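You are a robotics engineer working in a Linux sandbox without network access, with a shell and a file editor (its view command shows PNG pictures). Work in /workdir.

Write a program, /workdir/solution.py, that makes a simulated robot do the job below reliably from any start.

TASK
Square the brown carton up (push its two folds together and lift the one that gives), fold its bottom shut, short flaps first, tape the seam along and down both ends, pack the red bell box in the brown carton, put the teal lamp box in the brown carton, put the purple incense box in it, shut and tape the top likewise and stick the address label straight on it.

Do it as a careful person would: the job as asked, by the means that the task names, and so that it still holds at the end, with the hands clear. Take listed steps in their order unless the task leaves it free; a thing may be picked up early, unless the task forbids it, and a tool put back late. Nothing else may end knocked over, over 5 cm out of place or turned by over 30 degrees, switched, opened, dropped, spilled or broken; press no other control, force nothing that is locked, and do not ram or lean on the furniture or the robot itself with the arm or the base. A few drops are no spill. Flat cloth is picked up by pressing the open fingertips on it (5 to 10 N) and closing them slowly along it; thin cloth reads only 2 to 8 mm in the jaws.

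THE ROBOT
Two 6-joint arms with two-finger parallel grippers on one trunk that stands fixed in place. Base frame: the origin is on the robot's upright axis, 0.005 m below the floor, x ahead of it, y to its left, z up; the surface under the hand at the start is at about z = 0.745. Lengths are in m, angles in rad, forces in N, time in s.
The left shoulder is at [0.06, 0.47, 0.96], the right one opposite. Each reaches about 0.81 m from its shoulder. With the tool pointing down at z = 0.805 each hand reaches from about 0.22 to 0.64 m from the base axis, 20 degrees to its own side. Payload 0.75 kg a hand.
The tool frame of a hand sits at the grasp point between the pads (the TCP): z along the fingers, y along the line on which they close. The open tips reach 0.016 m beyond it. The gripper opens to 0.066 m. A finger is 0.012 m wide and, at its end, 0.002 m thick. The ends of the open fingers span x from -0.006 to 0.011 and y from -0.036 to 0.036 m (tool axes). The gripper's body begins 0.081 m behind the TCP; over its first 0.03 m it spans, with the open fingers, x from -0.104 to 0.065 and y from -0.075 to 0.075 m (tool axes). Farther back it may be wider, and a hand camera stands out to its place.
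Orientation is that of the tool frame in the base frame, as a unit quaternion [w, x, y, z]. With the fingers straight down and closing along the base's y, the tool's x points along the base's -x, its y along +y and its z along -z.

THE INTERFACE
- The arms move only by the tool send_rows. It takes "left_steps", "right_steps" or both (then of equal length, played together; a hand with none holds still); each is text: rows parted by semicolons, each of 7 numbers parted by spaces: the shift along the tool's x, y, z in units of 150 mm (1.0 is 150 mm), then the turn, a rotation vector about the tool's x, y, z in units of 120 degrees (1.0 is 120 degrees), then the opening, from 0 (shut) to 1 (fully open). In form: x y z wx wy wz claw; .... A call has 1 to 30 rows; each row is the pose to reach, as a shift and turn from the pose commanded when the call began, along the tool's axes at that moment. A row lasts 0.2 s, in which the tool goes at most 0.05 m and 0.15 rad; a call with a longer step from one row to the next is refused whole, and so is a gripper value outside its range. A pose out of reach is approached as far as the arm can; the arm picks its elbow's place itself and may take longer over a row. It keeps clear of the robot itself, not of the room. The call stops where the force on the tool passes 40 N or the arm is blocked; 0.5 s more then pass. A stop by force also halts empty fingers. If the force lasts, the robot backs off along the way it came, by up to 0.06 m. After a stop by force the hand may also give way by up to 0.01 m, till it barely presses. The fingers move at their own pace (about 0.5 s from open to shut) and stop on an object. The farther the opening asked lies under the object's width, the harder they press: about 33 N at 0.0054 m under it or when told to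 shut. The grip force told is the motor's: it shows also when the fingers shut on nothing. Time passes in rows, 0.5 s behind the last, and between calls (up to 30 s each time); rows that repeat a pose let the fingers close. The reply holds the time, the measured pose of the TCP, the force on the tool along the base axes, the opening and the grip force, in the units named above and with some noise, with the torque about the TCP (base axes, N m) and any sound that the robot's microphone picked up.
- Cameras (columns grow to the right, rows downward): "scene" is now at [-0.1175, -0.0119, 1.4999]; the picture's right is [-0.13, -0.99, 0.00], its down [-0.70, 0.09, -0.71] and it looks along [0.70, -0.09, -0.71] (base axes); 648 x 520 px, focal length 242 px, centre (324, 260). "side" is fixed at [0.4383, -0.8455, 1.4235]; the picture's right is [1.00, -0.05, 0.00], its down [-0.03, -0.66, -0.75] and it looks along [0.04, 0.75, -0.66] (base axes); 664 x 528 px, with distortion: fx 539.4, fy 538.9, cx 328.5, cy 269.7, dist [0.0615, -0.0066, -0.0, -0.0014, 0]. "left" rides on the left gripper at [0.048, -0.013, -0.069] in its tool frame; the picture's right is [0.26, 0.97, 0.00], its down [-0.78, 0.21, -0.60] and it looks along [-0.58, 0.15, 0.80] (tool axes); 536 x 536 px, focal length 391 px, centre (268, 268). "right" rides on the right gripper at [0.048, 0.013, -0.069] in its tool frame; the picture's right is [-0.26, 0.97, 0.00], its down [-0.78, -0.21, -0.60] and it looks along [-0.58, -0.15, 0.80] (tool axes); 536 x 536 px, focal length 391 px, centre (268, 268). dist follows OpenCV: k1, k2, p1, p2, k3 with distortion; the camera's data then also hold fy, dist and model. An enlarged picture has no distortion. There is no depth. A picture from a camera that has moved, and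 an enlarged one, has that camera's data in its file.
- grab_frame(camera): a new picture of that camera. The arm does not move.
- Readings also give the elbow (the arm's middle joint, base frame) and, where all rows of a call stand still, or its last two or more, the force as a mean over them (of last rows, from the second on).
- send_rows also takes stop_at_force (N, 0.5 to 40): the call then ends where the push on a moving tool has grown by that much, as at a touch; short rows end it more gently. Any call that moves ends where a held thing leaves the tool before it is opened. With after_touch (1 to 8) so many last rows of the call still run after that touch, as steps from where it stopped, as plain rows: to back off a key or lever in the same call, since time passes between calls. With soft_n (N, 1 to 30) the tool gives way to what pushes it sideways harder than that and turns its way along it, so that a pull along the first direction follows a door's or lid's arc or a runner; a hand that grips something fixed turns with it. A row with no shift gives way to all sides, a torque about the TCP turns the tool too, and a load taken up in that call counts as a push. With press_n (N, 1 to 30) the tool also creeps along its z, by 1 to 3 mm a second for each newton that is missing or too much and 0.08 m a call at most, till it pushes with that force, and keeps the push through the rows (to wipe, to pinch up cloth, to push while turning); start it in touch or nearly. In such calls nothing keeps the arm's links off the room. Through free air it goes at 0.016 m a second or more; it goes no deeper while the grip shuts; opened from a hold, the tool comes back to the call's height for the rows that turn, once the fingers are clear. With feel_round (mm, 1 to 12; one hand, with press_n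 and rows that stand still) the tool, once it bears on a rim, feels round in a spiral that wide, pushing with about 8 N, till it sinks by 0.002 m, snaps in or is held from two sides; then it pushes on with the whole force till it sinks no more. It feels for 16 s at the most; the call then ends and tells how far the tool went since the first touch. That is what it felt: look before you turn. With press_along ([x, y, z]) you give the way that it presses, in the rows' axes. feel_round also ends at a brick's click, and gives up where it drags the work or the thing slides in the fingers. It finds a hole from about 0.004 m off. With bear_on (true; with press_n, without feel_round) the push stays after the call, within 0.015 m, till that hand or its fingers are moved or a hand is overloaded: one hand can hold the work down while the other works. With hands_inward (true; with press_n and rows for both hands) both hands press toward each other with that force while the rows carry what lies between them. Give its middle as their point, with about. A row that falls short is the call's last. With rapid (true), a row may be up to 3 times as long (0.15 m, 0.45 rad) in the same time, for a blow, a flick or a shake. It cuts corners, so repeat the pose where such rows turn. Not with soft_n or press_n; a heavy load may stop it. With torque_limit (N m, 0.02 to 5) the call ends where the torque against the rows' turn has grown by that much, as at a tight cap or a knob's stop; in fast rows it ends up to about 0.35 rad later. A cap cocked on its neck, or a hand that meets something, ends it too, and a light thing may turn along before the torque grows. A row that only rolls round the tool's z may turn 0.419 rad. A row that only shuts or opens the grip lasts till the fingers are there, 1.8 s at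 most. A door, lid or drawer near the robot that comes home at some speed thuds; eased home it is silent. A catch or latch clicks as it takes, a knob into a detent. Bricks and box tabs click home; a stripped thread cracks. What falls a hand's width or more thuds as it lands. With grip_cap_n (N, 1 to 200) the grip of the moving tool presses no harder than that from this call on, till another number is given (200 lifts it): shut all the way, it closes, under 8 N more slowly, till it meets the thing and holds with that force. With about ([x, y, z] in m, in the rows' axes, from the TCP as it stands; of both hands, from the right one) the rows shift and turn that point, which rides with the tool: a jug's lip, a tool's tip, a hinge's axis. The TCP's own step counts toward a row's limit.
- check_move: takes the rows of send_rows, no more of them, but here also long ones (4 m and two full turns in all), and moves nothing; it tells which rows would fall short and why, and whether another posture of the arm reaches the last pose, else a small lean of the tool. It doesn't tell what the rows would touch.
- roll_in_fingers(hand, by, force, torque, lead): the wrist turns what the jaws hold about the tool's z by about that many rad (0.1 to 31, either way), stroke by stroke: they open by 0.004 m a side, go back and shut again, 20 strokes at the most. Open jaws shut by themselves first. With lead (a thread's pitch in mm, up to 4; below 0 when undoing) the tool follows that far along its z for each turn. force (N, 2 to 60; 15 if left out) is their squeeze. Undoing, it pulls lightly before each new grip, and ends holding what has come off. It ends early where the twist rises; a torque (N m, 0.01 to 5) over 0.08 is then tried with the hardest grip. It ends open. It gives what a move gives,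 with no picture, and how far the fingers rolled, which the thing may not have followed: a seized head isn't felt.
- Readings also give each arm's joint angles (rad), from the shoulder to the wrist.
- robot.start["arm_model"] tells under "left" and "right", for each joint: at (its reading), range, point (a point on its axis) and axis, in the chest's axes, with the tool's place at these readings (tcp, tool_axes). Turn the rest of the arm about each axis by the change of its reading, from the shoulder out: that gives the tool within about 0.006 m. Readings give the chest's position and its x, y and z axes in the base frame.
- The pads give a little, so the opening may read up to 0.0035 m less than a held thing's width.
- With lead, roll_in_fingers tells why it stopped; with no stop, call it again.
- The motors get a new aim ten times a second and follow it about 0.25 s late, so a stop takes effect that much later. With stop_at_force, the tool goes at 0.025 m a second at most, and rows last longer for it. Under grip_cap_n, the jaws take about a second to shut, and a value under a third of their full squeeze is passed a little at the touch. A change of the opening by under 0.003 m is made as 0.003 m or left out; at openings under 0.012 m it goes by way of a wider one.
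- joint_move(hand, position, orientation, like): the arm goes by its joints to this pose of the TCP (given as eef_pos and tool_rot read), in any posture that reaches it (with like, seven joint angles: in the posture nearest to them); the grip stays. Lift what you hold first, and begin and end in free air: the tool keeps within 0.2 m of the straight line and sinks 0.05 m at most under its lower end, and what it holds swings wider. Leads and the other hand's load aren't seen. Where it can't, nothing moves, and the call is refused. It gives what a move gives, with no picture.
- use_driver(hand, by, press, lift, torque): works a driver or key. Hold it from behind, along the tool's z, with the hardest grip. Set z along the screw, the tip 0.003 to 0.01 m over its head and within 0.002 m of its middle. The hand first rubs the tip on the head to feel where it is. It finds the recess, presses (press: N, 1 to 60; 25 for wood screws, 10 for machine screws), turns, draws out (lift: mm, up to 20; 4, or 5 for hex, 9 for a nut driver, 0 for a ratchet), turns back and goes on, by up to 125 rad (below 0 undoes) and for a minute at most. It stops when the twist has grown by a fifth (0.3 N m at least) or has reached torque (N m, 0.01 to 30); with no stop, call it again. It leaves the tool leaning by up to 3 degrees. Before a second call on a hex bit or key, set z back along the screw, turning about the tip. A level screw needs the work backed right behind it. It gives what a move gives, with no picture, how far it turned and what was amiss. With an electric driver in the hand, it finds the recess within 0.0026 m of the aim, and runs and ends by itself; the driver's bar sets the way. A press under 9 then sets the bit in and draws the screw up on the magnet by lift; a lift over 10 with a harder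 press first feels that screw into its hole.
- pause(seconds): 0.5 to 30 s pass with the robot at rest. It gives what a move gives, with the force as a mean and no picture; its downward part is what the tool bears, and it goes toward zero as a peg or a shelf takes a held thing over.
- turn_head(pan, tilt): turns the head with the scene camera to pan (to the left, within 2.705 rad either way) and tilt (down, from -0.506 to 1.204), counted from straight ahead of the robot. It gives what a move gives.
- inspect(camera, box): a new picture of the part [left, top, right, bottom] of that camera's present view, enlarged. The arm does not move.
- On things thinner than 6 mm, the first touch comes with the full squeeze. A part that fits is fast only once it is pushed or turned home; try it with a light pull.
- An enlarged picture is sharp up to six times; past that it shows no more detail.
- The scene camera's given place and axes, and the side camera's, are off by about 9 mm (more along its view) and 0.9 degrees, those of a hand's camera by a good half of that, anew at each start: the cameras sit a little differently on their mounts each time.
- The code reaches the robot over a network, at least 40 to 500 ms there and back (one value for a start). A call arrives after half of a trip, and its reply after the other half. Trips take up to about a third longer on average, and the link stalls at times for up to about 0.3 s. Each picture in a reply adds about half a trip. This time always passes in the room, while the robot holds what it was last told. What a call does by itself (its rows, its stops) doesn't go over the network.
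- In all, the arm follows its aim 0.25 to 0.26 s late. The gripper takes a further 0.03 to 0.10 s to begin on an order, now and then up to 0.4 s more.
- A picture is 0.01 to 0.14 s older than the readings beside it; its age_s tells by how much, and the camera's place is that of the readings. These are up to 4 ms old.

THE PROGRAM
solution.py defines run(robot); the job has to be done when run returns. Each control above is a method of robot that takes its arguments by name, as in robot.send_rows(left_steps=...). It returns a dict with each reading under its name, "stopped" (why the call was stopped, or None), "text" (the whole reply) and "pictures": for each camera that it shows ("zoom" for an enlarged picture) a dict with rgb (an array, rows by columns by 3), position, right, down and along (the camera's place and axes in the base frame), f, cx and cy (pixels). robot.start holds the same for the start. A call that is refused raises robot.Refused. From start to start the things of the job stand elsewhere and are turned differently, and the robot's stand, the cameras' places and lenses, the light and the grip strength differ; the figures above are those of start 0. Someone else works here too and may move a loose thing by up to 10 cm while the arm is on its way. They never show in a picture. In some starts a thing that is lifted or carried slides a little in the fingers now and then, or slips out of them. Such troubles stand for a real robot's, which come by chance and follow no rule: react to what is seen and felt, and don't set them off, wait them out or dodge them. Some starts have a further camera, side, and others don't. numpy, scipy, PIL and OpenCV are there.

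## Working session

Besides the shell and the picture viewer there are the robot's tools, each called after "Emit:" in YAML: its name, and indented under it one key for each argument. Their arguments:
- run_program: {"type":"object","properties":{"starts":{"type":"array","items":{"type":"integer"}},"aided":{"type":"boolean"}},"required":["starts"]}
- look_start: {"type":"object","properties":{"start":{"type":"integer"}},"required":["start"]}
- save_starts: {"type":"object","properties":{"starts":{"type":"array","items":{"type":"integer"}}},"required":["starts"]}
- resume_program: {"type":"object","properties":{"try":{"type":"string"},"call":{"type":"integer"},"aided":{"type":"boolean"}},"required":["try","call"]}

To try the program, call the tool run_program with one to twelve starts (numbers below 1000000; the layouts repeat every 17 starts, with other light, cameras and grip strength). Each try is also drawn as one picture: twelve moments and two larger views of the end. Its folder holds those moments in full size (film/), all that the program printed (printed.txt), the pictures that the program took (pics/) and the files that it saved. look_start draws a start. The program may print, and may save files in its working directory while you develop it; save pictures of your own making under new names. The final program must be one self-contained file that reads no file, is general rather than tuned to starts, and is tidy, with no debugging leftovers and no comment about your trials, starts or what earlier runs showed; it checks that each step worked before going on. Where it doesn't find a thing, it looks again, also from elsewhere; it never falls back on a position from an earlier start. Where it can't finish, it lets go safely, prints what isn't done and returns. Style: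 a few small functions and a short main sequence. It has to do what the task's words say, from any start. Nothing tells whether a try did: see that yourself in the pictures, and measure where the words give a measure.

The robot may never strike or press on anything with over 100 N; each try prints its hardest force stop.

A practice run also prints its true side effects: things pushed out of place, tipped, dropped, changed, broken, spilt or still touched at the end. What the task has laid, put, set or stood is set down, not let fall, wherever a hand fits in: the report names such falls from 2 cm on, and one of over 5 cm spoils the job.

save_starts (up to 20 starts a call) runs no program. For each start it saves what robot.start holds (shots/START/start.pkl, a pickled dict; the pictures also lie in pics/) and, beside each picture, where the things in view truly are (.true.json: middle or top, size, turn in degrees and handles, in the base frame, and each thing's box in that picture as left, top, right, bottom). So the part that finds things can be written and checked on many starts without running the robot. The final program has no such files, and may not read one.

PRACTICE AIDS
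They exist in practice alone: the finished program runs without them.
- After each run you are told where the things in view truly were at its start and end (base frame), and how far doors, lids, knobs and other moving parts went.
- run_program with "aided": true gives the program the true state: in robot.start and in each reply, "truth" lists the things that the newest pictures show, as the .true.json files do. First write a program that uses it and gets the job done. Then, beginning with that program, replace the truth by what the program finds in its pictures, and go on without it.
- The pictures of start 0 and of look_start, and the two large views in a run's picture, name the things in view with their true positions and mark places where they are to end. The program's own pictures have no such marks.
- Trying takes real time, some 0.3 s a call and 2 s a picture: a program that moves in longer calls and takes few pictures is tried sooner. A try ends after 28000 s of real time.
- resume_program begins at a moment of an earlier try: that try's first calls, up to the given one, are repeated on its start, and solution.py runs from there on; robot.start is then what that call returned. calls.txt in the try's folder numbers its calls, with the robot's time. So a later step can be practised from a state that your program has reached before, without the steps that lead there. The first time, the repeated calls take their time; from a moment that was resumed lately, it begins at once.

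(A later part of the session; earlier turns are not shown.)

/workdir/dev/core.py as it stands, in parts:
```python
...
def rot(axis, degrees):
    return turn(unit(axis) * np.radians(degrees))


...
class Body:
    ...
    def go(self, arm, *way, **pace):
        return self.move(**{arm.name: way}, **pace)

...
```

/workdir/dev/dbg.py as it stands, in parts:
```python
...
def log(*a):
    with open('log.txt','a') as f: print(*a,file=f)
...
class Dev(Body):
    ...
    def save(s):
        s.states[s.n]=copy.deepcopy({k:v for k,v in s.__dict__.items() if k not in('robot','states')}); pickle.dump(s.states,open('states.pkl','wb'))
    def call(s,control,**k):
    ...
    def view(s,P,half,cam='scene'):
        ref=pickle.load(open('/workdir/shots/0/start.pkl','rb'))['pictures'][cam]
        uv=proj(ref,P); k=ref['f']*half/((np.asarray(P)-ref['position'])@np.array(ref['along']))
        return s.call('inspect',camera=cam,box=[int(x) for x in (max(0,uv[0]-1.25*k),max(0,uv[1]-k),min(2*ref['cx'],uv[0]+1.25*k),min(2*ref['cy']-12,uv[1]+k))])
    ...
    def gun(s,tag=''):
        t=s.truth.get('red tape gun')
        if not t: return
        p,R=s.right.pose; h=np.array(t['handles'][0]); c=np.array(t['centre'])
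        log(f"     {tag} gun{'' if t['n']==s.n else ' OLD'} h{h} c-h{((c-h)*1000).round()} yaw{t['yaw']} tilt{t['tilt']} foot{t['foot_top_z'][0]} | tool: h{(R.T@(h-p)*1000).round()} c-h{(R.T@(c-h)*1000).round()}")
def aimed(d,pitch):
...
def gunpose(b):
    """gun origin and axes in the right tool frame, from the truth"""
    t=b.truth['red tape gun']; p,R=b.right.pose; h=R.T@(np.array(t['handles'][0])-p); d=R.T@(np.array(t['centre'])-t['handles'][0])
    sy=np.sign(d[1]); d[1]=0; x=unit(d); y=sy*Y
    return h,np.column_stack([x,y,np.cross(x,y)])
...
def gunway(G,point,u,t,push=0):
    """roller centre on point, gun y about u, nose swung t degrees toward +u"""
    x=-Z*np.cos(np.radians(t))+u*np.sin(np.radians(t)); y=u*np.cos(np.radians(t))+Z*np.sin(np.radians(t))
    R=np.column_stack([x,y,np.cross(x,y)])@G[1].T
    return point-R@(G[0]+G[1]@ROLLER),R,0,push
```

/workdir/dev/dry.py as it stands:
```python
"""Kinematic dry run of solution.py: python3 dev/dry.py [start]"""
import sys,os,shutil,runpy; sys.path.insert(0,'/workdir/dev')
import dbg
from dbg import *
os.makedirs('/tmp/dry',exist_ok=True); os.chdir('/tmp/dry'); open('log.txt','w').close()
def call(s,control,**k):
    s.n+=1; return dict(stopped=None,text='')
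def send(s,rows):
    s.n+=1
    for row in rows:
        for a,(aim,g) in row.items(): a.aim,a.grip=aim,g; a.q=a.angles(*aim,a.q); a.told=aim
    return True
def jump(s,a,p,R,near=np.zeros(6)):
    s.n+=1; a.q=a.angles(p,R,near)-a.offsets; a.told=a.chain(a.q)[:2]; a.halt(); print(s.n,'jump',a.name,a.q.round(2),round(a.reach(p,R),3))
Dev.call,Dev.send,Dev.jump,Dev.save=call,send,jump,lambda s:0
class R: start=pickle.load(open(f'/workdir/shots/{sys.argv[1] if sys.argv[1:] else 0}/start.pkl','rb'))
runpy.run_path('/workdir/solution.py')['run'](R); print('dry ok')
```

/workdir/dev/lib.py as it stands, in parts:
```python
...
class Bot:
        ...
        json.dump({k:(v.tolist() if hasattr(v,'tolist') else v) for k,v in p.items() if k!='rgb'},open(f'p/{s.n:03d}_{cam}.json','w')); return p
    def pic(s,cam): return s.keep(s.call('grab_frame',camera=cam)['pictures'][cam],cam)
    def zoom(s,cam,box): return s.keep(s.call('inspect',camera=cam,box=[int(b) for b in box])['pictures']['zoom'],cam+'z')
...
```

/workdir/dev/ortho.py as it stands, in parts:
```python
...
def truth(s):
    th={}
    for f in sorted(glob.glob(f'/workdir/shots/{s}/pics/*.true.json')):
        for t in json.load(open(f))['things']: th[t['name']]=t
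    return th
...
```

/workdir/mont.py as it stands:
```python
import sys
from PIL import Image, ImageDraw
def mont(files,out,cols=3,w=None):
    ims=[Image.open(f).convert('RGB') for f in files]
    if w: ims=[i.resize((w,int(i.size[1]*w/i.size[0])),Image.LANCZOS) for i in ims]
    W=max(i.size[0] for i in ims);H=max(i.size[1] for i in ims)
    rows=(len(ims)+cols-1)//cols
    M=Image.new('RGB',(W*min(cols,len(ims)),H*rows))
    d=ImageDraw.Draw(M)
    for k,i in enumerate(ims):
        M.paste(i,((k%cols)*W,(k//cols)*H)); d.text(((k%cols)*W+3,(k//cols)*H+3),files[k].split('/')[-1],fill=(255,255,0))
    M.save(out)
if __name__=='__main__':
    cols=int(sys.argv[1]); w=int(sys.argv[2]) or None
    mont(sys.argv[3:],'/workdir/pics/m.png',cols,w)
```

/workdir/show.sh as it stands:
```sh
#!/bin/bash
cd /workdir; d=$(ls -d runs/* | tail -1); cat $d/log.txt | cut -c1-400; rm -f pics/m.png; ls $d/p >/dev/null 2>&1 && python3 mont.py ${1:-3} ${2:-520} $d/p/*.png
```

View /workdir/pics/m.png

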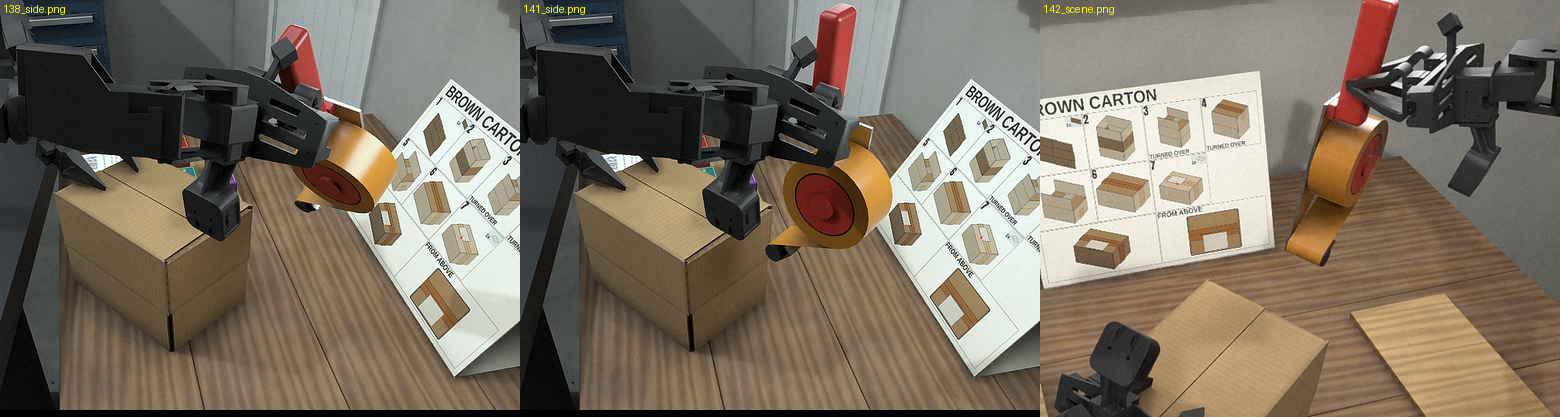

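```bash
cd /workdir && cat > solution.py <<'EOF'
import sys; sys.path.insert(0,'/workdir/dev')
from dbg import *
def run(robot):
    b=Dev(robot,('040_start0',140)); l,r=b.left,b.right
    C=np.array([0.3935,-0.1555,0.934]); u=rot(Z,-45)@X; v=np.cross(Z,u)
    G=gunpose(b); r.weight=4; V=C+0.1*u
    E=C+0.1237*u; rr=0.0125
    W=lambda p,t,push=0:gunway(G,p,u,t,push)
    def rep(tag): b.rep(tag,V,0.12,cam='side'); b.gun()
    b.go(r,W(E+0.08*u+0.03*Z,0),W(E+0.05*u-0.055*Z,-35),step=0.015); rep('near')
    b.go(r,W(E+(rr+0.005)*u-0.055*Z,-35),step=0.006); rep('5mm')
    b.go(r,W(E+rr*u-0.055*Z,-35,-3*u),step=0.003); rep('touch')
    b.go(r,W(E+rr*u-0.025*Z,-35,-3*u),step=0.004); rep('up')
    b.go(r,W(E+rr*u,-35,-3*u),step=0.004); rep('edge')
    N=lambda a:np.cos(np.radians(a))*u+np.sin(np.radians(a))*Z
    b.go(r,*[W(E+rr*N(a),-35+a/4,-4*N(a)) for a in (20,45,70,90)],W(E+rr*Z-0.03*u,-10,-6*Z),step=0.004); rep('top')
    b.go(r,W(E+rr*Z-0.09*u,-10,-6*Z),step=0.006); rep('top')
    b.view(V,0.15); b.save()
EOF
python3 dev/dry.py
```

```text
dry ok
```

Emit:
resume_program:
  try: "040_start0"
  call: 140
  aided: true

```text
start 0: the program ran to its end; ended at 401 s after 16 calls; force stops 0; side effects: order gun is still touched; carton back bottom is still touched; carton front bottom is still touched; picture: runs/041_start0/film.png
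truly, at the start (base frame, m): brown carton middle [0.411, -0.132, 0.747], turned -82.0 degrees; red bell box middle [0.431, 0.189, 0.794], turned -82.0 degrees; brown carton inside top [0.367, -0.138, 0.833], turned -82.0 degrees; teal lamp box middle [0.445, 0.09, 0.787], turned -82.0 degrees; purple incense box middle [0.522, 0.151, 0.775], turned -82.0 degrees; address label middle [0.3, 0.12, 0.832], turned -82.0 degrees; label feeder middle [0.325, 0.124, 0.794], turned -82.0 degrees; order board middle [0.394, 0.133, 0.751], turned -82.0 degrees; brown carton back bottom flap middle [0.342, -0.313, 0.756], turned to 0.0 degrees (shut 90.0, open 0.0); brown carton front bottom flap middle [0.318, -0.145, 0.747], turned to 0.0 degrees (shut 90.0, open 0.0); brown carton back wall middle [0.435, -0.3, 0.756], turned to 178.0 degrees (shut 90.0, open 0.0); brown carton left bottom flap middle [0.317, -0.11, 0.753], turned to 0.0 degrees (shut 90.0, open 0.0); brown carton left wall middle [0.406, -0.097, 0.753], turned to 2.0 degrees (shut 90.0, open 0.0); brown carton right bottom flap middle [0.351, -0.348, 0.75], turned to -0.0 degrees (shut 90.0, open 0.0); brown carton right wall middle [0.44, -0.335, 0.75], turned to 2.0 degrees (shut 90.0, open 0.0); brown carton left top flap middle [0.495, -0.085, 0.753], turned to 0.0 degrees (shut 90.0, open 0.0)
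truly, at the end (base frame, m): brown carton middle [0.329, -0.214, 0.881], turned -45.0 degrees; red bell box middle [0.431, 0.189, 0.794], turned -82.0 degrees; brown carton inside top [0.391, -0.153, 0.926], turned -45.0 degrees; teal lamp box middle [0.445, 0.09, 0.787], turned -82.0 degrees; purple incense box middle [0.522, 0.152, 0.775], turned -82.0 degrees; address label middle [0.3, 0.12, 0.832], turned -82.0 degrees; brown carton left bottom flap middle [0.337, -0.1, 0.928], turned to 90.0 degrees (shut 90.0, open 0.0); brown carton left wall middle [0.308, -0.069, 0.881], turned to 87.8 degrees (shut 90.0, open 0.0); brown carton front bottom flap middle [0.36, -0.184, 0.932], turned to 90.3 degrees (shut 90.0, open 0.0); brown carton back bottom flap middle [0.427, -0.127, 0.932], turned to 90.3 degrees (shut 90.0, open 0.0); red tape gun middle [0.495, -0.264, 1.087], turned -48.0 degrees; brown carton back wall middle [0.458, -0.097, 0.881], turned to 92.2 degrees (shut 90.0, open 0.0); brown carton right bottom flap middle [0.45, -0.211, 0.924], turned to 95.7 degrees (shut 90.0, open 0.0); brown carton left top flap middle [0.309, -0.069, 0.791], turned to 1.3 degrees (shut 90.0, open 0.0); brown carton front top flap middle [0.33, -0.213, 0.787], turned to 1.2 degrees (shut 90.0, open 0.0); brown carton right wall middle [0.479, -0.242, 0.881], turned to 87.8 degrees (shut 90.0, open 0.0)
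truly, parts that move: brown carton back bottom flap turns from 90 (shut) to 0 (open) degrees: 0 at the start, 0 to 90.3 on the way, 90.3 at the end; brown carton front bottom flap turns from 90 (shut) to 0 (open) degrees: 0 at the start, 0 to 90.3 on the way, 90.3 at the end; brown carton back wall turns from 90 (shut) to 0 (open) degrees: 178 at the start, 92.2 to 178 on the way, 92.2 at the end; brown carton left bottom flap turns from 90 (shut) to 0 (open) degrees: 0 at the start, 0 to 90 on the way, 90 at the end; brown carton left wall turns from 90 (shut) to 0 (open) degrees: 2 at the start, 2 to 87.8 on the way, 87.8 at the end; brown carton right bottom flap turns from 90 (shut) to 0 (open) degrees: -0 at the start, -0 to 95.7 on the way, 95.7 at the end; brown carton right wall turns from 90 (shut) to 0 (open) degrees: 2 at the start, 2 to 87.8 on the way, 87.8 at the end; brown carton left top flap turns from 90 (shut) to 0 (open) degrees: 0 at the start, 0 to 1.3 on the way, 1.3 at the end
```

```bash
cd /workdir && ./show.sh 4 480
```

```text
[141] near | l [ 0.337 -0.1    0.95 ] e[2 0 4] a0.9 F[ 0 -1 16] w65.9 r0.47 | r [ 0.61  -0.386  1.037] e[-1 -1  4] a1.0 F[-14   2  -4] w21.8 r0.46
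      carton [0.329, -0.214, 0.881] yaw-45.0 tilt90 bbf=90 fbf=90 ftf=1 lbf=90 ltf=1 lw=88 rbf=96 rw=88 
      gun h[ 0.63  -0.392  1.058] c-h[-28.  27. -87.] yaw136.0 tilt90 foot0.809 | tool: h[29.  3.  1.] c-h[-90.  17.  28.]
[143] 5mm | l [ 0.337 -0.1    0.95 ] e[2 0 4] a0.9 F[ 1 -1 17] w65.9 r0.47 | r [ 0.589 -0.362  1.035] e[0 1 2] a0.7 F[16 -3 -7] w21.8 r0.44
      carton [0.329, -0.214, 0.881] yaw-45.0 tilt90 bbf=90 fbf=90 ftf=1 lbf=90 ltf=1 lw=88 rbf=96 rw=88 
      gun h[ 0.608 -0.368  1.054] c-h[-28.  27. -86.] yaw136.0 tilt90 foot0.806 | tool: h[27.  3.  1.] c-h[-89.  16.  28.]
[145] touch | l [ 0.337 -0.1    0.95 ] e[2 0 4] a0.9 F[ 0 -1 16] w65.9 r0.47 | r [ 0.585 -0.357  1.034] e[-1  2  1] a1.3 F[16 -3 -7] w21.8 r0.44
      carton [0.329, -0.214, 0.881] yaw-45.0 tilt90 bbf=90 fbf=90 ftf=1 lbf=90 ltf=1 lw=88 rbf=96 rw=88 
      gun h[ 0.604 -0.363  1.054] c-h[-28.  26. -87.] yaw137.0 tilt90 foot0.805 | tool: h[28.  4.  1.] c-h[-89.  17.  28.]
[147] up | l [ 0.337 -0.1    0.95 ] e[2 0 4] a0.9 F[ 1 -1 17] w65.9 r0.47 | r [ 0.583 -0.356  1.064] e[-2  3  1] a1.7 F[  3  -2 -12] w21.8 r0.45
      carton [0.329, -0.214, 0.881] yaw-45.0 tilt90 bbf=90 fbf=90 ftf=1 lbf=90 ltf=1 lw=88 rbf=96 rw=88 
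      gun h[ 0.603 -0.362  1.084] c-h[-28.  25. -87.] yaw137.0 tilt90 foot0.834 | tool: h[28.  4.  1.] c-h[-89.  17.  27.]
[149] edge | l [ 0.337 -0.1    0.95 ] e[2 0 4] a0.9 F[ 0 -1 17] w65.9 r0.47 | r [ 0.584 -0.355  1.091] e[-1  4  3] a1.3 F[  2   0 -11] w21.8 r0.46
      carton [0.329, -0.214, 0.881] yaw-45.0 tilt90 bbf=90 fbf=90 ftf=1 lbf=90 ltf=1 lw=88 rbf=96 rw=88 
      gun h[ 0.603 -0.361  1.111] c-h[-28.  26. -87.] yaw138.0 tilt89 foot0.862 | tool: h[28.  3.  0.] c-h[-89.  17.  28.]
[152] send_rows: None ['heard: rip']
[152] top | l [ 0.337 -0.1    0.95 ] e[2 0 4] a0.9 F[ 0  0 17] w65.9 r0.47 | r [ 0.504 -0.283  1.146] e[ 4 -9 -1] a3.0 F[17 -4  4] w22.6 r0.40
      carton [0.329, -0.214, 0.881] yaw-45.0 tilt90 bbf=90 fbf=90 ftf=1 lbf=90 ltf=1 lw=88 rbf=96 rw=88 
      gun h[ 0.513 -0.279  1.171] c-h[  9. -11. -94.] yaw157.0 tilt89 foot0.921 | tool: h[27.  1.  1.] c-h[-87.  26.  28.]
[154] top | l [ 0.337 -0.1    0.95 ] e[2 0 4] a0.9 F[ 1 -2 16] w65.9 r0.47 | r [ 0.465 -0.243  1.15 ] e[  8 -12   3] a6.1 F[16 -3  5] w26.3 r0.38
      carton [0.329, -0.214, 0.881] yaw-45.0 tilt90 bbf=90 fbf=90 ftf=1 lbf=90 ltf=1 lw=88 rbf=96 rw=88 
      gun h[ 0.469 -0.236  1.174] c-h[ 26. -27. -87.] yaw-48.0 tilt89 foot0.922 | tool: h[25. -4.  0.] c-h[-80.  43.  25.]
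```

View /workdir/pics/m.png

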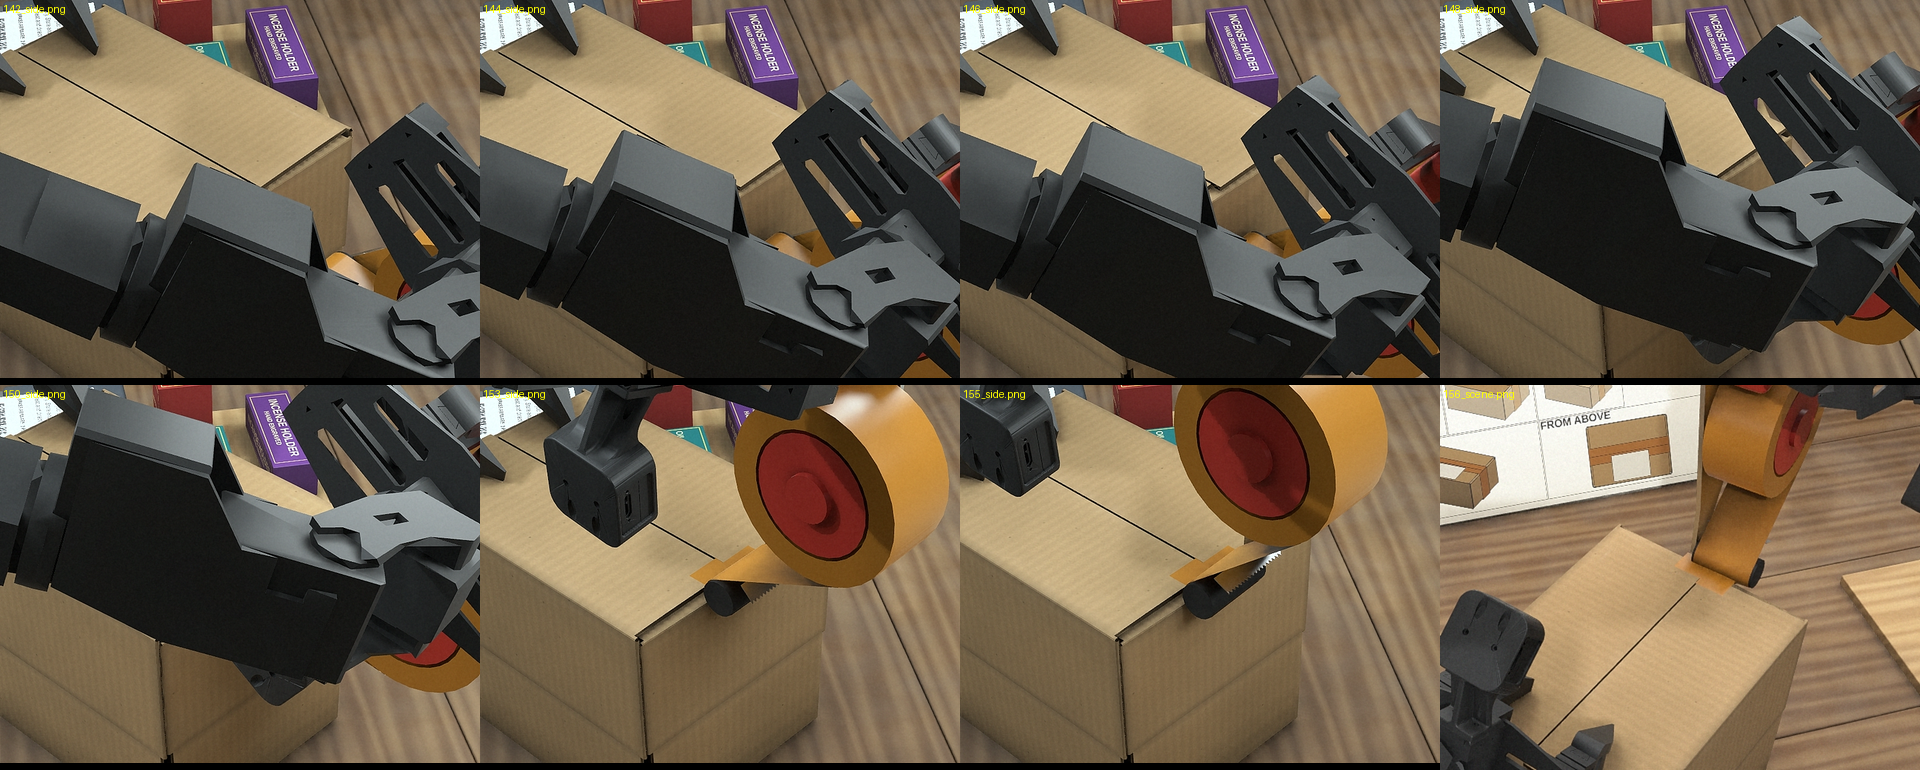

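```bash
cd /workdir
cat > solution.py <<'EOF'
import sys; sys.path.insert(0,'/workdir/dev')
from dbg import *
def run(robot):
    b=Dev(robot,('040_start0',140)); l,r=b.left,b.right
    C=np.array([0.3935,-0.1555,0.934]); u=rot(Z,-45)@X; v=np.cross(Z,u)
    G=gunpose(b); r.weight=4; V=C+0.1*u
    E=C+0.1233*u; rr=0.0125
    W=lambda p,t,push=0:gunway(G,p,u,t,push)
    def rep(tag,cam='right'):
        b.rep(tag,arms='r')
        t=b.truth['red tape gun']; h=np.array(t['handles'][0]); d=t['centre']-h; a=np.arctan2(d@u,-d[2])-np.arctan2(17,93)
        x=-Z*np.cos(a)+u*np.sin(a); y=u*np.cos(a)+Z*np.sin(a); q=h+0.234*x-0.033*y-C
        log('   roller',round(q@u,4),round(q@v+2.5*d@v,4),round(q[2],4),'t',np.degrees(a).round(1),t['foot_top_z'])
        b.call('grab_frame',camera='right') if cam=='right' else b.view(V,0.12,cam)
    b.go(r,W(E+0.08*u+0.03*Z,0),W(E+0.05*u-0.055*Z,-35),step=0.015)
    b.go(r,W(E+(rr+0.005)*u-0.055*Z,-35),step=0.006)
    for f in (4,6,8):
        b.go(r,W(E+rr*u-0.055*Z,-35,-f*u),step=0.003); rep(f'touch {f}')
    b.go(r,W(E+rr*u-0.025*Z,-35,-6*u),step=0.004); rep('up')
    b.go(r,W(E+rr*u,-35,-4*u),step=0.004); rep('edge')
    b.go(r,W(E+rr*u+0.02*Z,-30),W(E+0.02*Z,-20),W(E+0.02*Z-0.03*u,-10),step=0.004); rep('top','side')
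    b.go(r,W(E+rr*Z-0.03*u,-10,-4*Z),step=0.004); rep('top','side')
    b.go(r,W(E+rr*Z-0.09*u,-10,-4*Z),step=0.006); rep('top','side')
    b.view(V,0.15); b.save()
EOF
python3 dev/dry.py
```

```text
dry ok
```

Emit:
resume_program:
  try: "040_start0"
  call: 140
  aided: true

```text
start 0: the program ran to its end; ended at 404 s after 20 calls; force stops 0; side effects: order gun is still touched; carton back bottom is still touched; carton front bottom is still touched; picture: runs/042_start0/film.png
truly, at the start (base frame, m): brown carton middle [0.411, -0.132, 0.747], turned -82.0 degrees; red bell box middle [0.431, 0.189, 0.794], turned -82.0 degrees; brown carton inside top [0.367, -0.138, 0.833], turned -82.0 degrees; teal lamp box middle [0.445, 0.09, 0.787], turned -82.0 degrees; purple incense box middle [0.522, 0.151, 0.775], turned -82.0 degrees; address label middle [0.3, 0.12, 0.832], turned -82.0 degrees; label feeder middle [0.325, 0.124, 0.794], turned -82.0 degrees; order board middle [0.394, 0.133, 0.751], turned -82.0 degrees; brown carton back bottom flap middle [0.342, -0.313, 0.756], turned to 0.0 degrees (shut 90.0, open 0.0); brown carton front bottom flap middle [0.318, -0.145, 0.747], turned to 0.0 degrees (shut 90.0, open 0.0); brown carton back wall middle [0.435, -0.3, 0.756], turned to 178.0 degrees (shut 90.0, open 0.0); brown carton left bottom flap middle [0.317, -0.11, 0.753], turned to 0.0 degrees (shut 90.0, open 0.0); brown carton left wall middle [0.406, -0.097, 0.753], turned to 2.0 degrees (shut 90.0, open 0.0); brown carton right bottom flap middle [0.351, -0.348, 0.75], turned to -0.0 degrees (shut 90.0, open 0.0); brown carton right wall middle [0.44, -0.335, 0.75], turned to 2.0 degrees (shut 90.0, open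 0.0); brown carton left top flap middle [0.495, -0.085, 0.753], turned to 0.0 degrees (shut 90.0, open 0.0)
truly, at the end (base frame, m): brown carton middle [0.329, -0.214, 0.881], turned -45.0 degrees; red bell box middle [0.431, 0.189, 0.794], turned -82.0 degrees; brown carton inside top [0.391, -0.153, 0.926], turned -45.0 degrees; teal lamp box middle [0.445, 0.09, 0.787], turned -82.0 degrees; purple incense box middle [0.522, 0.152, 0.775], turned -82.0 degrees; address label middle [0.3, 0.12, 0.832], turned -82.0 degrees; brown carton left bottom flap middle [0.337, -0.101, 0.928], turned to 90.0 degrees (shut 90.0, open 0.0); brown carton left wall middle [0.308, -0.069, 0.881], turned to 87.7 degrees (shut 90.0, open 0.0); brown carton front bottom flap middle [0.36, -0.184, 0.932], turned to 90.3 degrees (shut 90.0, open 0.0); red tape gun middle [0.468, -0.232, 1.076], turned 141.0 degrees; brown carton back bottom flap middle [0.427, -0.127, 0.932], turned to 90.3 degrees (shut 90.0, open 0.0); brown carton back wall middle [0.458, -0.097, 0.881], turned to 92.3 degrees (shut 90.0, open 0.0); brown carton right bottom flap middle [0.45, -0.211, 0.924], turned to 95.7 degrees (shut 90.0, open 0.0); brown carton left top flap middle [0.309, -0.069, 0.791], turned to 1.3 degrees (shut 90.0, open 0.0); brown carton front top flap middle [0.33, -0.213, 0.787], turned to 1.2 degrees (shut 90.0, open 0.0); brown carton right wall middle [0.479, -0.242, 0.881], turned to 87.7 degrees (shut 90.0, open 0.0)
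truly, parts that move: brown carton back bottom flap turns from 90 (shut) to 0 (open) degrees: 0 at the start, 0 to 90.3 on the way, 90.3 at the end; brown carton front bottom flap turns from 90 (shut) to 0 (open) degrees: 0 at the start, 0 to 90.3 on the way, 90.3 at the end; brown carton back wall turns from 90 (shut) to 0 (open) degrees: 178 at the start, 92.2 to 178 on the way, 92.3 at the end; brown carton left bottom flap turns from 90 (shut) to 0 (open) degrees: 0 at the start, 0 to 90 on the way, 90 at the end; brown carton left wall turns from 90 (shut) to 0 (open) degrees: 2 at the start, 2 to 87.7 on the way, 87.7 at the end; brown carton right bottom flap turns from 90 (shut) to 0 (open) degrees: -0 at the start, -0 to 95.7 on the way, 95.7 at the end; brown carton right wall turns from 90 (shut) to 0 (open) degrees: 2 at the start, 2 to 87.8 on the way, 87.7 at the end; brown carton left top flap turns from 90 (shut) to 0 (open) degrees: 0 at the start, 0 to 1.3 on the way, 1.3 at the end
```

```bash
cd /workdir && ./show.sh 5 400
```

```text
[143] touch 4 | r [ 0.585 -0.357  1.034] e[0 2 0] a1.3 F[17 -2 -6] w21.8 r0.44
      carton [0.329, -0.214, 0.881] yaw-45.0 tilt90 bbf=90 fbf=90 ftf=1 lbf=90 ltf=1 lw=88 rbf=96 rw=88 
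   roller 0.1372 -0.0014 -0.0554 t -34.1 [0.804, 1.129]
[145] touch 6 | r [ 0.583 -0.356  1.034] e[-2  3  1] a2.0 F[18 -3 -7] w21.8 r0.44
      carton [0.329, -0.214, 0.881] yaw-45.0 tilt90 bbf=90 fbf=90 ftf=1 lbf=90 ltf=1 lw=88 rbf=96 rw=88 
   roller 0.1375 -0.0014 -0.0572 t -33.0 [0.804, 1.13]
[147] touch 8 | r [ 0.582 -0.353  1.035] e[-3  6  2] a2.6 F[16 -4 -8] w21.8 r0.44
      carton [0.329, -0.214, 0.881] yaw-45.0 tilt90 bbf=90 fbf=90 ftf=1 lbf=90 ltf=1 lw=88 rbf=96 rw=88 
   roller 0.1364 -0.0007 -0.0593 t -32.2 [0.804, 1.13]
[149] up | r [ 0.583 -0.352  1.063] e[-2  7  0] a2.6 F[  4  -1 -11] w21.8 r0.45
      carton [0.329, -0.214, 0.881] yaw-45.0 tilt90 bbf=90 fbf=90 ftf=1 lbf=90 ltf=1 lw=88 rbf=96 rw=88 
   roller 0.1384 -0.0011 -0.0319 t -31.6 [0.832, 1.159]
[151] edge | r [ 0.582 -0.353  1.09 ] e[-3  6  2] a2.2 F[  3  -1 -10] w21.8 r0.46
      carton [0.329, -0.214, 0.881] yaw-45.0 tilt90 bbf=90 fbf=90 ftf=1 lbf=90 ltf=1 lw=88 rbf=96 rw=88 
   roller 0.1384 -0.0018 -0.0044 t -31.9 [0.86, 1.186]
[154] top | r [ 0.499 -0.274  1.155] e[-1 -1  1] a0.3 F[15  2 -1] w21.8 r0.41
      carton [0.329, -0.214, 0.881] yaw-45.0 tilt90 bbf=90 fbf=90 ftf=1 lbf=90 ltf=1 lw=88 rbf=96 rw=88 
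   roller 0.095 -0.0014 0.0217 t -9.5 [0.924, 1.247]
[156] top | r [ 0.499 -0.274  1.145] e[ 0  0 -1] a0.7 F[ 1 -1  5] w21.8 r0.40
      carton [0.329, -0.214, 0.881] yaw-45.0 tilt90 bbf=90 fbf=90 ftf=1 lbf=90 ltf=1 lw=88 rbf=96 rw=88 
   roller 0.0933 -0.0018 0.0122 t -9.9 [0.914, 1.238]
[158] send_rows: None ['heard: rip']
[158] top | r [ 0.457 -0.23   1.145] e[ 0  0 -2] a0.9 F[13  2  1] w21.8 r0.38
      carton [0.329, -0.214, 0.881] yaw-45.0 tilt90 bbf=90 fbf=90 ftf=1 lbf=90 ltf=1 lw=88 rbf=96 rw=88 
   roller 0.0332 -0.0046 0.0122 t -9.9 [0.913, 1.238]
```

View /workdir/pics/m.png

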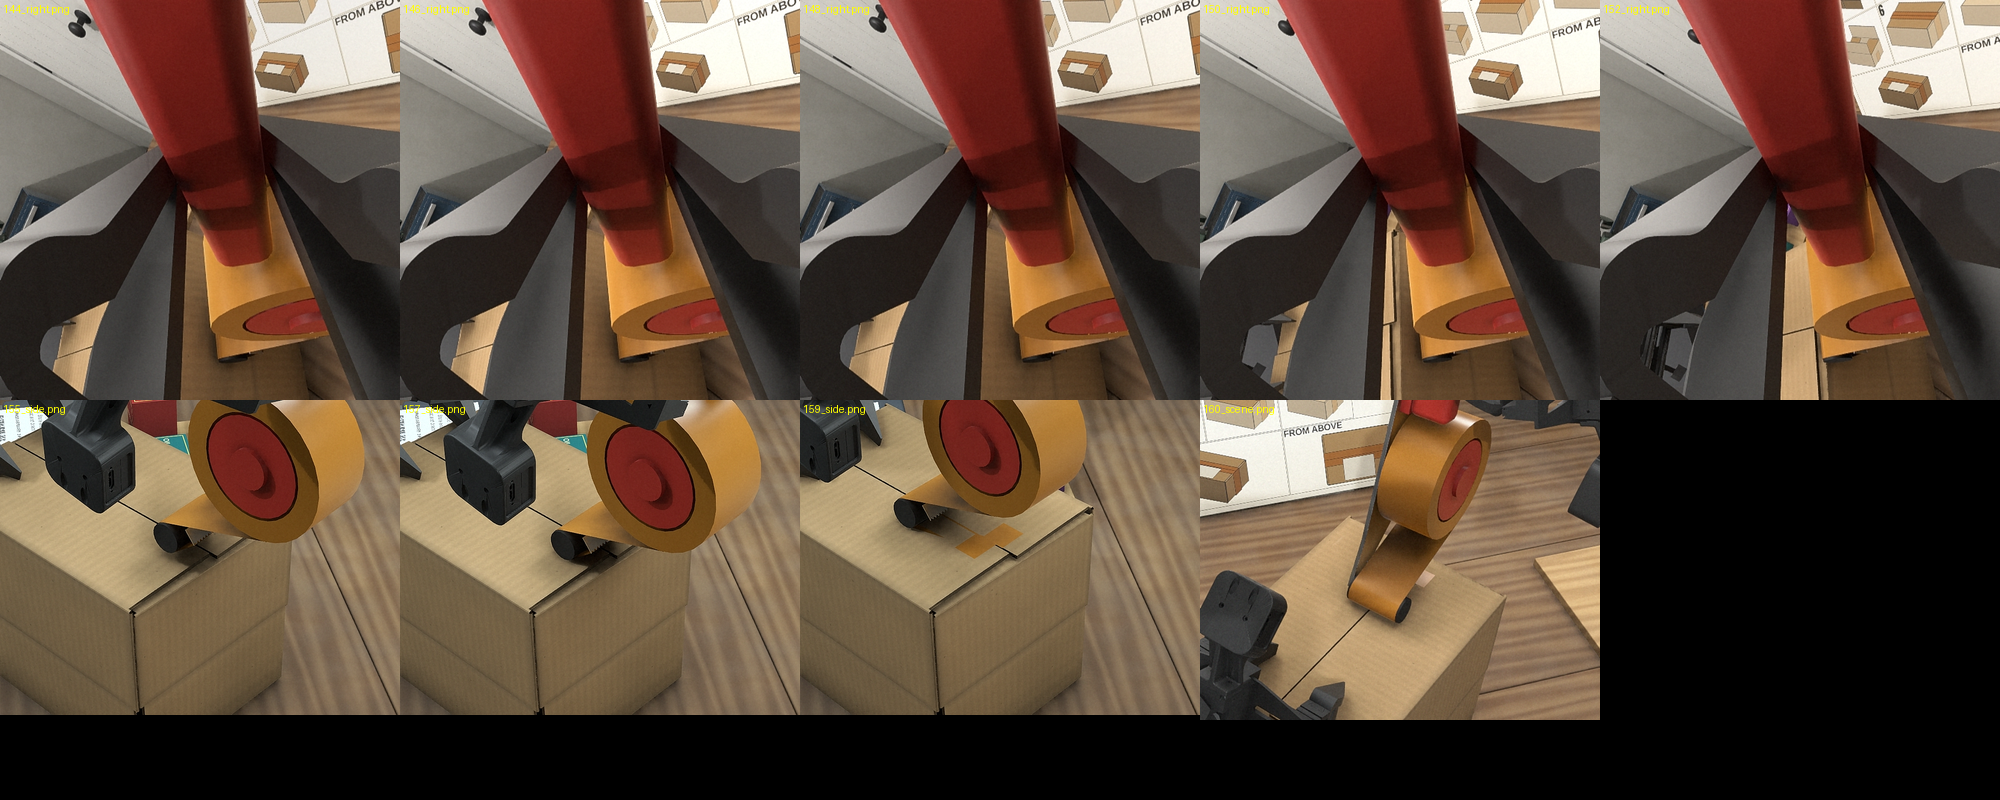

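```bash
cd /workdir && python3 -c "
import cv2
im=cv2.imread('runs/042_start0/p/159_side.png'); print(im.shape)
h,w=im.shape[:2]
c=im[int(.2*h):int(.62*h),int(.15*w):int(.7*w)]
cv2.imwrite('pics/m.png',cv2.resize(c,None,fx=3,fy=3,interpolation=cv2.INTER_CUBIC))"
```

```text
(524, 664, 3)
```

View /workdir/pics/m.png

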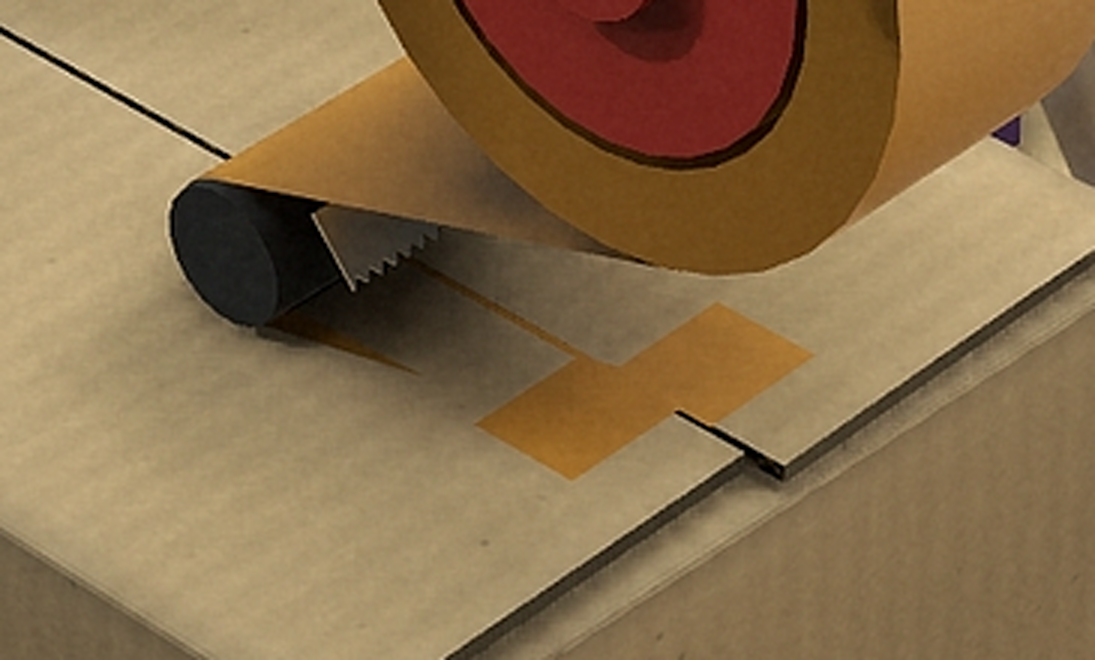

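```bash
cd /workdir && cat >> dev/dbg.py <<'EOF'
def roller(b,C,u):
    v=np.cross(Z,u); t=b.truth['red tape gun']; h=np.array(t['handles'][0]); d=t['centre']-h; a=np.arctan2(d@u,-d[2])-np.arctan2(17,93)
    x=-Z*np.cos(a)+u*np.sin(a); y=u*np.cos(a)+Z*np.sin(a); q=h+0.234*x-0.033*y-C
    log('      roller',round(q@u,4),round(q@v+2.5*d@v,4),round(q[2],4),'t',np.degrees(a).round(1),'yaw',t['yaw'],'tilt',t['tilt'],'' if t['n']==b.n else 'OLD')
EOF
cat > solution.py <<'EOF'
import sys; sys.path.insert(0,'/workdir/dev')
from dbg import *
def run(robot):
    b=Dev(robot,('042_start0',158)); l,r=b.left,b.right
    C=np.array([0.3935,-0.1555,0.934]); u=rot(Z,-45)@X; v=np.cross(Z,u)
    G=gunpose(b); V=C+0.06*u
    rr=0.0125
    W=lambda p,t,push=0:gunway(G,p,u,t,push)
    def rep(tag,cam='side'):
        b.rep(tag,arms='r'); roller(b,C,u); b.view(V,0.08,cam)
    b.go(r,W(C+rr*Z+0.033*u,-10,-8*Z),step=0.004); rep('8N')
    b.go(r,W(C+rr*Z+0.033*u,-10,-12*Z),step=0.004); rep('12N')
    b.go(r,W(C+rr*Z-0.01*u,-10,-12*Z),step=0.006); rep('12N move')
    b.go(r,W(C+0.05*Z-0.01*u,-10),step=0.006); rep('lift')
    b.go(r,W(C+0.03*Z-0.01*u,-60),step=0.01); rep('tilt')
    b.go(r,W(C+rr*Z-0.01*u,-60,-4*Z),step=0.006); rep('down')
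    b.go(r,W(C+0.08*Z-0.01*u,-40),step=0.006); rep('lift')
    b.view(V,0.15); b.save()
EOF
python3 dev/dry.py
```

```text
dry ok
```

Emit:
resume_program:
  try: "042_start0"
  call: 158
  aided: true

```text
start 0: the program ran to its end; ended at 424 s after 15 calls; force stops 0; side effects: order gun is still touched; carton back bottom is still touched; carton front bottom is still touched; picture: runs/043_start0/film.png
truly, at the start (base frame, m): brown carton middle [0.411, -0.132, 0.747], turned -82.0 degrees; red bell box middle [0.431, 0.189, 0.794], turned -82.0 degrees; brown carton inside top [0.367, -0.138, 0.833], turned -82.0 degrees; teal lamp box middle [0.445, 0.09, 0.787], turned -82.0 degrees; purple incense box middle [0.522, 0.151, 0.775], turned -82.0 degrees; address label middle [0.3, 0.12, 0.832], turned -82.0 degrees; label feeder middle [0.325, 0.124, 0.794], turned -82.0 degrees; order board middle [0.394, 0.133, 0.751], turned -82.0 degrees; brown carton back bottom flap middle [0.342, -0.313, 0.756], turned to 0.0 degrees (shut 90.0, open 0.0); brown carton front bottom flap middle [0.318, -0.145, 0.747], turned to 0.0 degrees (shut 90.0, open 0.0); brown carton back wall middle [0.435, -0.3, 0.756], turned to 178.0 degrees (shut 90.0, open 0.0); brown carton left bottom flap middle [0.317, -0.11, 0.753], turned to 0.0 degrees (shut 90.0, open 0.0); brown carton left wall middle [0.406, -0.097, 0.753], turned to 2.0 degrees (shut 90.0, open 0.0); brown carton right bottom flap middle [0.351, -0.348, 0.75], turned to -0.0 degrees (shut 90.0, open 0.0); brown carton right wall middle [0.44, -0.335, 0.75], turned to 2.0 degrees (shut 90.0, open 0.0); brown carton left top flap middle [0.495, -0.085, 0.753], turned to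 0.0 degrees (shut 90.0, open 0.0)
truly, at the end (base frame, m): brown carton middle [0.328, -0.215, 0.881], turned -45.0 degrees; red bell box middle [0.431, 0.189, 0.794], turned -82.0 degrees; brown carton inside top [0.39, -0.154, 0.926], turned -45.0 degrees; teal lamp box middle [0.445, 0.09, 0.787], turned -82.0 degrees; purple incense box middle [0.522, 0.152, 0.775], turned -82.0 degrees; address label middle [0.3, 0.12, 0.832], turned -82.0 degrees; brown carton left bottom flap middle [0.336, -0.101, 0.928], turned to 90.0 degrees (shut 90.0, open 0.0); brown carton left wall middle [0.307, -0.07, 0.881], turned to 87.7 degrees (shut 90.0, open 0.0); brown carton front bottom flap middle [0.359, -0.185, 0.932], turned to 90.3 degrees (shut 90.0, open 0.0); red tape gun middle [0.478, -0.24, 1.093], turned 135.0 degrees; brown carton back bottom flap middle [0.426, -0.128, 0.932], turned to 90.3 degrees (shut 90.0, open 0.0); brown carton back wall middle [0.457, -0.098, 0.881], turned to 92.3 degrees (shut 90.0, open 0.0); brown carton right bottom flap middle [0.449, -0.212, 0.924], turned to 95.7 degrees (shut 90.0, open 0.0); brown carton left top flap middle [0.308, -0.07, 0.791], turned to 1.3 degrees (shut 90.0, open 0.0); brown carton front top flap middle [0.33, -0.214, 0.787], turned to 2.1 degrees (shut 90.0, open 0.0); brown carton right wall middle [0.478, -0.243, 0.881], turned to 87.7 degrees (shut 90.0, open 0.0)
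truly, parts that move: brown carton back bottom flap turns from 90 (shut) to 0 (open) degrees: 0 at the start, 0 to 90.3 on the way, 90.3 at the end; brown carton front bottom flap turns from 90 (shut) to 0 (open) degrees: 0 at the start, 0 to 90.3 on the way, 90.3 at the end; brown carton back wall turns from 90 (shut) to 0 (open) degrees: 178 at the start, 92.2 to 178 on the way, 92.3 at the end; brown carton left bottom flap turns from 90 (shut) to 0 (open) degrees: 0 at the start, 0 to 90.1 on the way, 90 at the end; brown carton left wall turns from 90 (shut) to 0 (open) degrees: 2 at the start, 2 to 87.7 on the way, 87.7 at the end; brown carton right bottom flap turns from 90 (shut) to 0 (open) degrees: -0 at the start, -0 to 95.7 on the way, 95.7 at the end; brown carton right wall turns from 90 (shut) to 0 (open) degrees: 2 at the start, 2 to 87.8 on the way, 87.7 at the end; brown carton left top flap turns from 90 (shut) to 0 (open) degrees: 0 at the start, 0 to 1.3 on the way, 1.3 at the end
```

```bash
cd /workdir && ./show.sh 4 480
```

```text
[159] send_rows: None ['heard: snap, rip']
[159] 8N | r [ 0.457 -0.23   1.143] e[ 0  1 -1] a1.4 F[8 1 5] w21.8 r0.38
      carton [0.329, -0.214, 0.881] yaw-45.0 tilt90 bbf=90 fbf=90 ftf=1 lbf=90 ltf=1 lw=88 rbf=96 rw=88 
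      roller 0.0292 -0.0018 0.0123 t -10.8 yaw 135.0 tilt 90 
[161] 12N | r [ 0.457 -0.23   1.142] e[ 0  1 -3] a1.9 F[8 0 6] w21.8 r0.37
      carton [0.329, -0.214, 0.881] yaw-45.0 tilt90 bbf=90 fbf=90 ftf=1 lbf=90 ltf=1 lw=88 rbf=96 rw=88 
      roller 0.0249 -0.0007 0.0121 t -12.1 yaw 135.0 tilt 90 
[163] send_rows: None ['heard: rip']
[163] 12N move | r [ 0.428 -0.202  1.14 ] e[ 1 -1 -4] a2.3 F[11  1  6] w21.8 r0.36
      carton [0.329, -0.214, 0.881] yaw-45.0 tilt90 bbf=90 fbf=90 ftf=1 lbf=90 ltf=1 lw=88 rbf=96 rw=88 
      roller -0.0164 -0.0025 0.0117 t -12.5 yaw 137.0 tilt 90 
[165] lift | r [ 0.426 -0.199  1.183] e[-1  2  1] a0.3 F[  1   3 -10] w21.8 r0.39
      carton [0.329, -0.214, 0.881] yaw-45.0 tilt90 bbf=90 fbf=90 ftf=1 lbf=90 ltf=1 lw=88 rbf=96 rw=88 
      roller -0.014 0.0011 0.0523 t -10.8 yaw 134.0 tilt 90 
[167] tilt | r [ 0.519 -0.293  1.06 ] e[ 2 -2 18] a2.6 F[-9  0  6] w21.8 r0.38
      carton [0.33, -0.213, 0.881] yaw-45.0 tilt90 bbf=90 fbf=90 lbf=90 ltf=1 lw=88 rbf=96 rw=88 
      roller -0.0091 0.0018 0.0558 t -61.9 yaw 135.0 tilt 91 
[169] down | r [ 0.524 -0.299  1.054] e[ 6 -7 30] a5.0 F[ 6 -2 23] w22.2 r0.37
      carton [0.329, -0.214, 0.881] yaw-45.0 tilt90 bbf=90 fbf=90 ftf=1 lbf=90 ltf=1 lw=88 rbf=96 rw=88 
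      roller -0.0055 -0.0007 0.0624 t -65.1 yaw 135.0 tilt 90 
[171] lift | r [ 0.491 -0.264  1.156] e[0 0 3] a0.6 F[  2   1 -11] w21.8 r0.40
      carton [0.328, -0.215, 0.881] yaw-45.0 tilt90 bbf=90 fbf=90 ftf=2 lbf=90 ltf=1 lw=88 rbf=96 rw=88 
      roller -0.0093 -0.0 0.0853 t -40.4 yaw 135.0 tilt 90 
```

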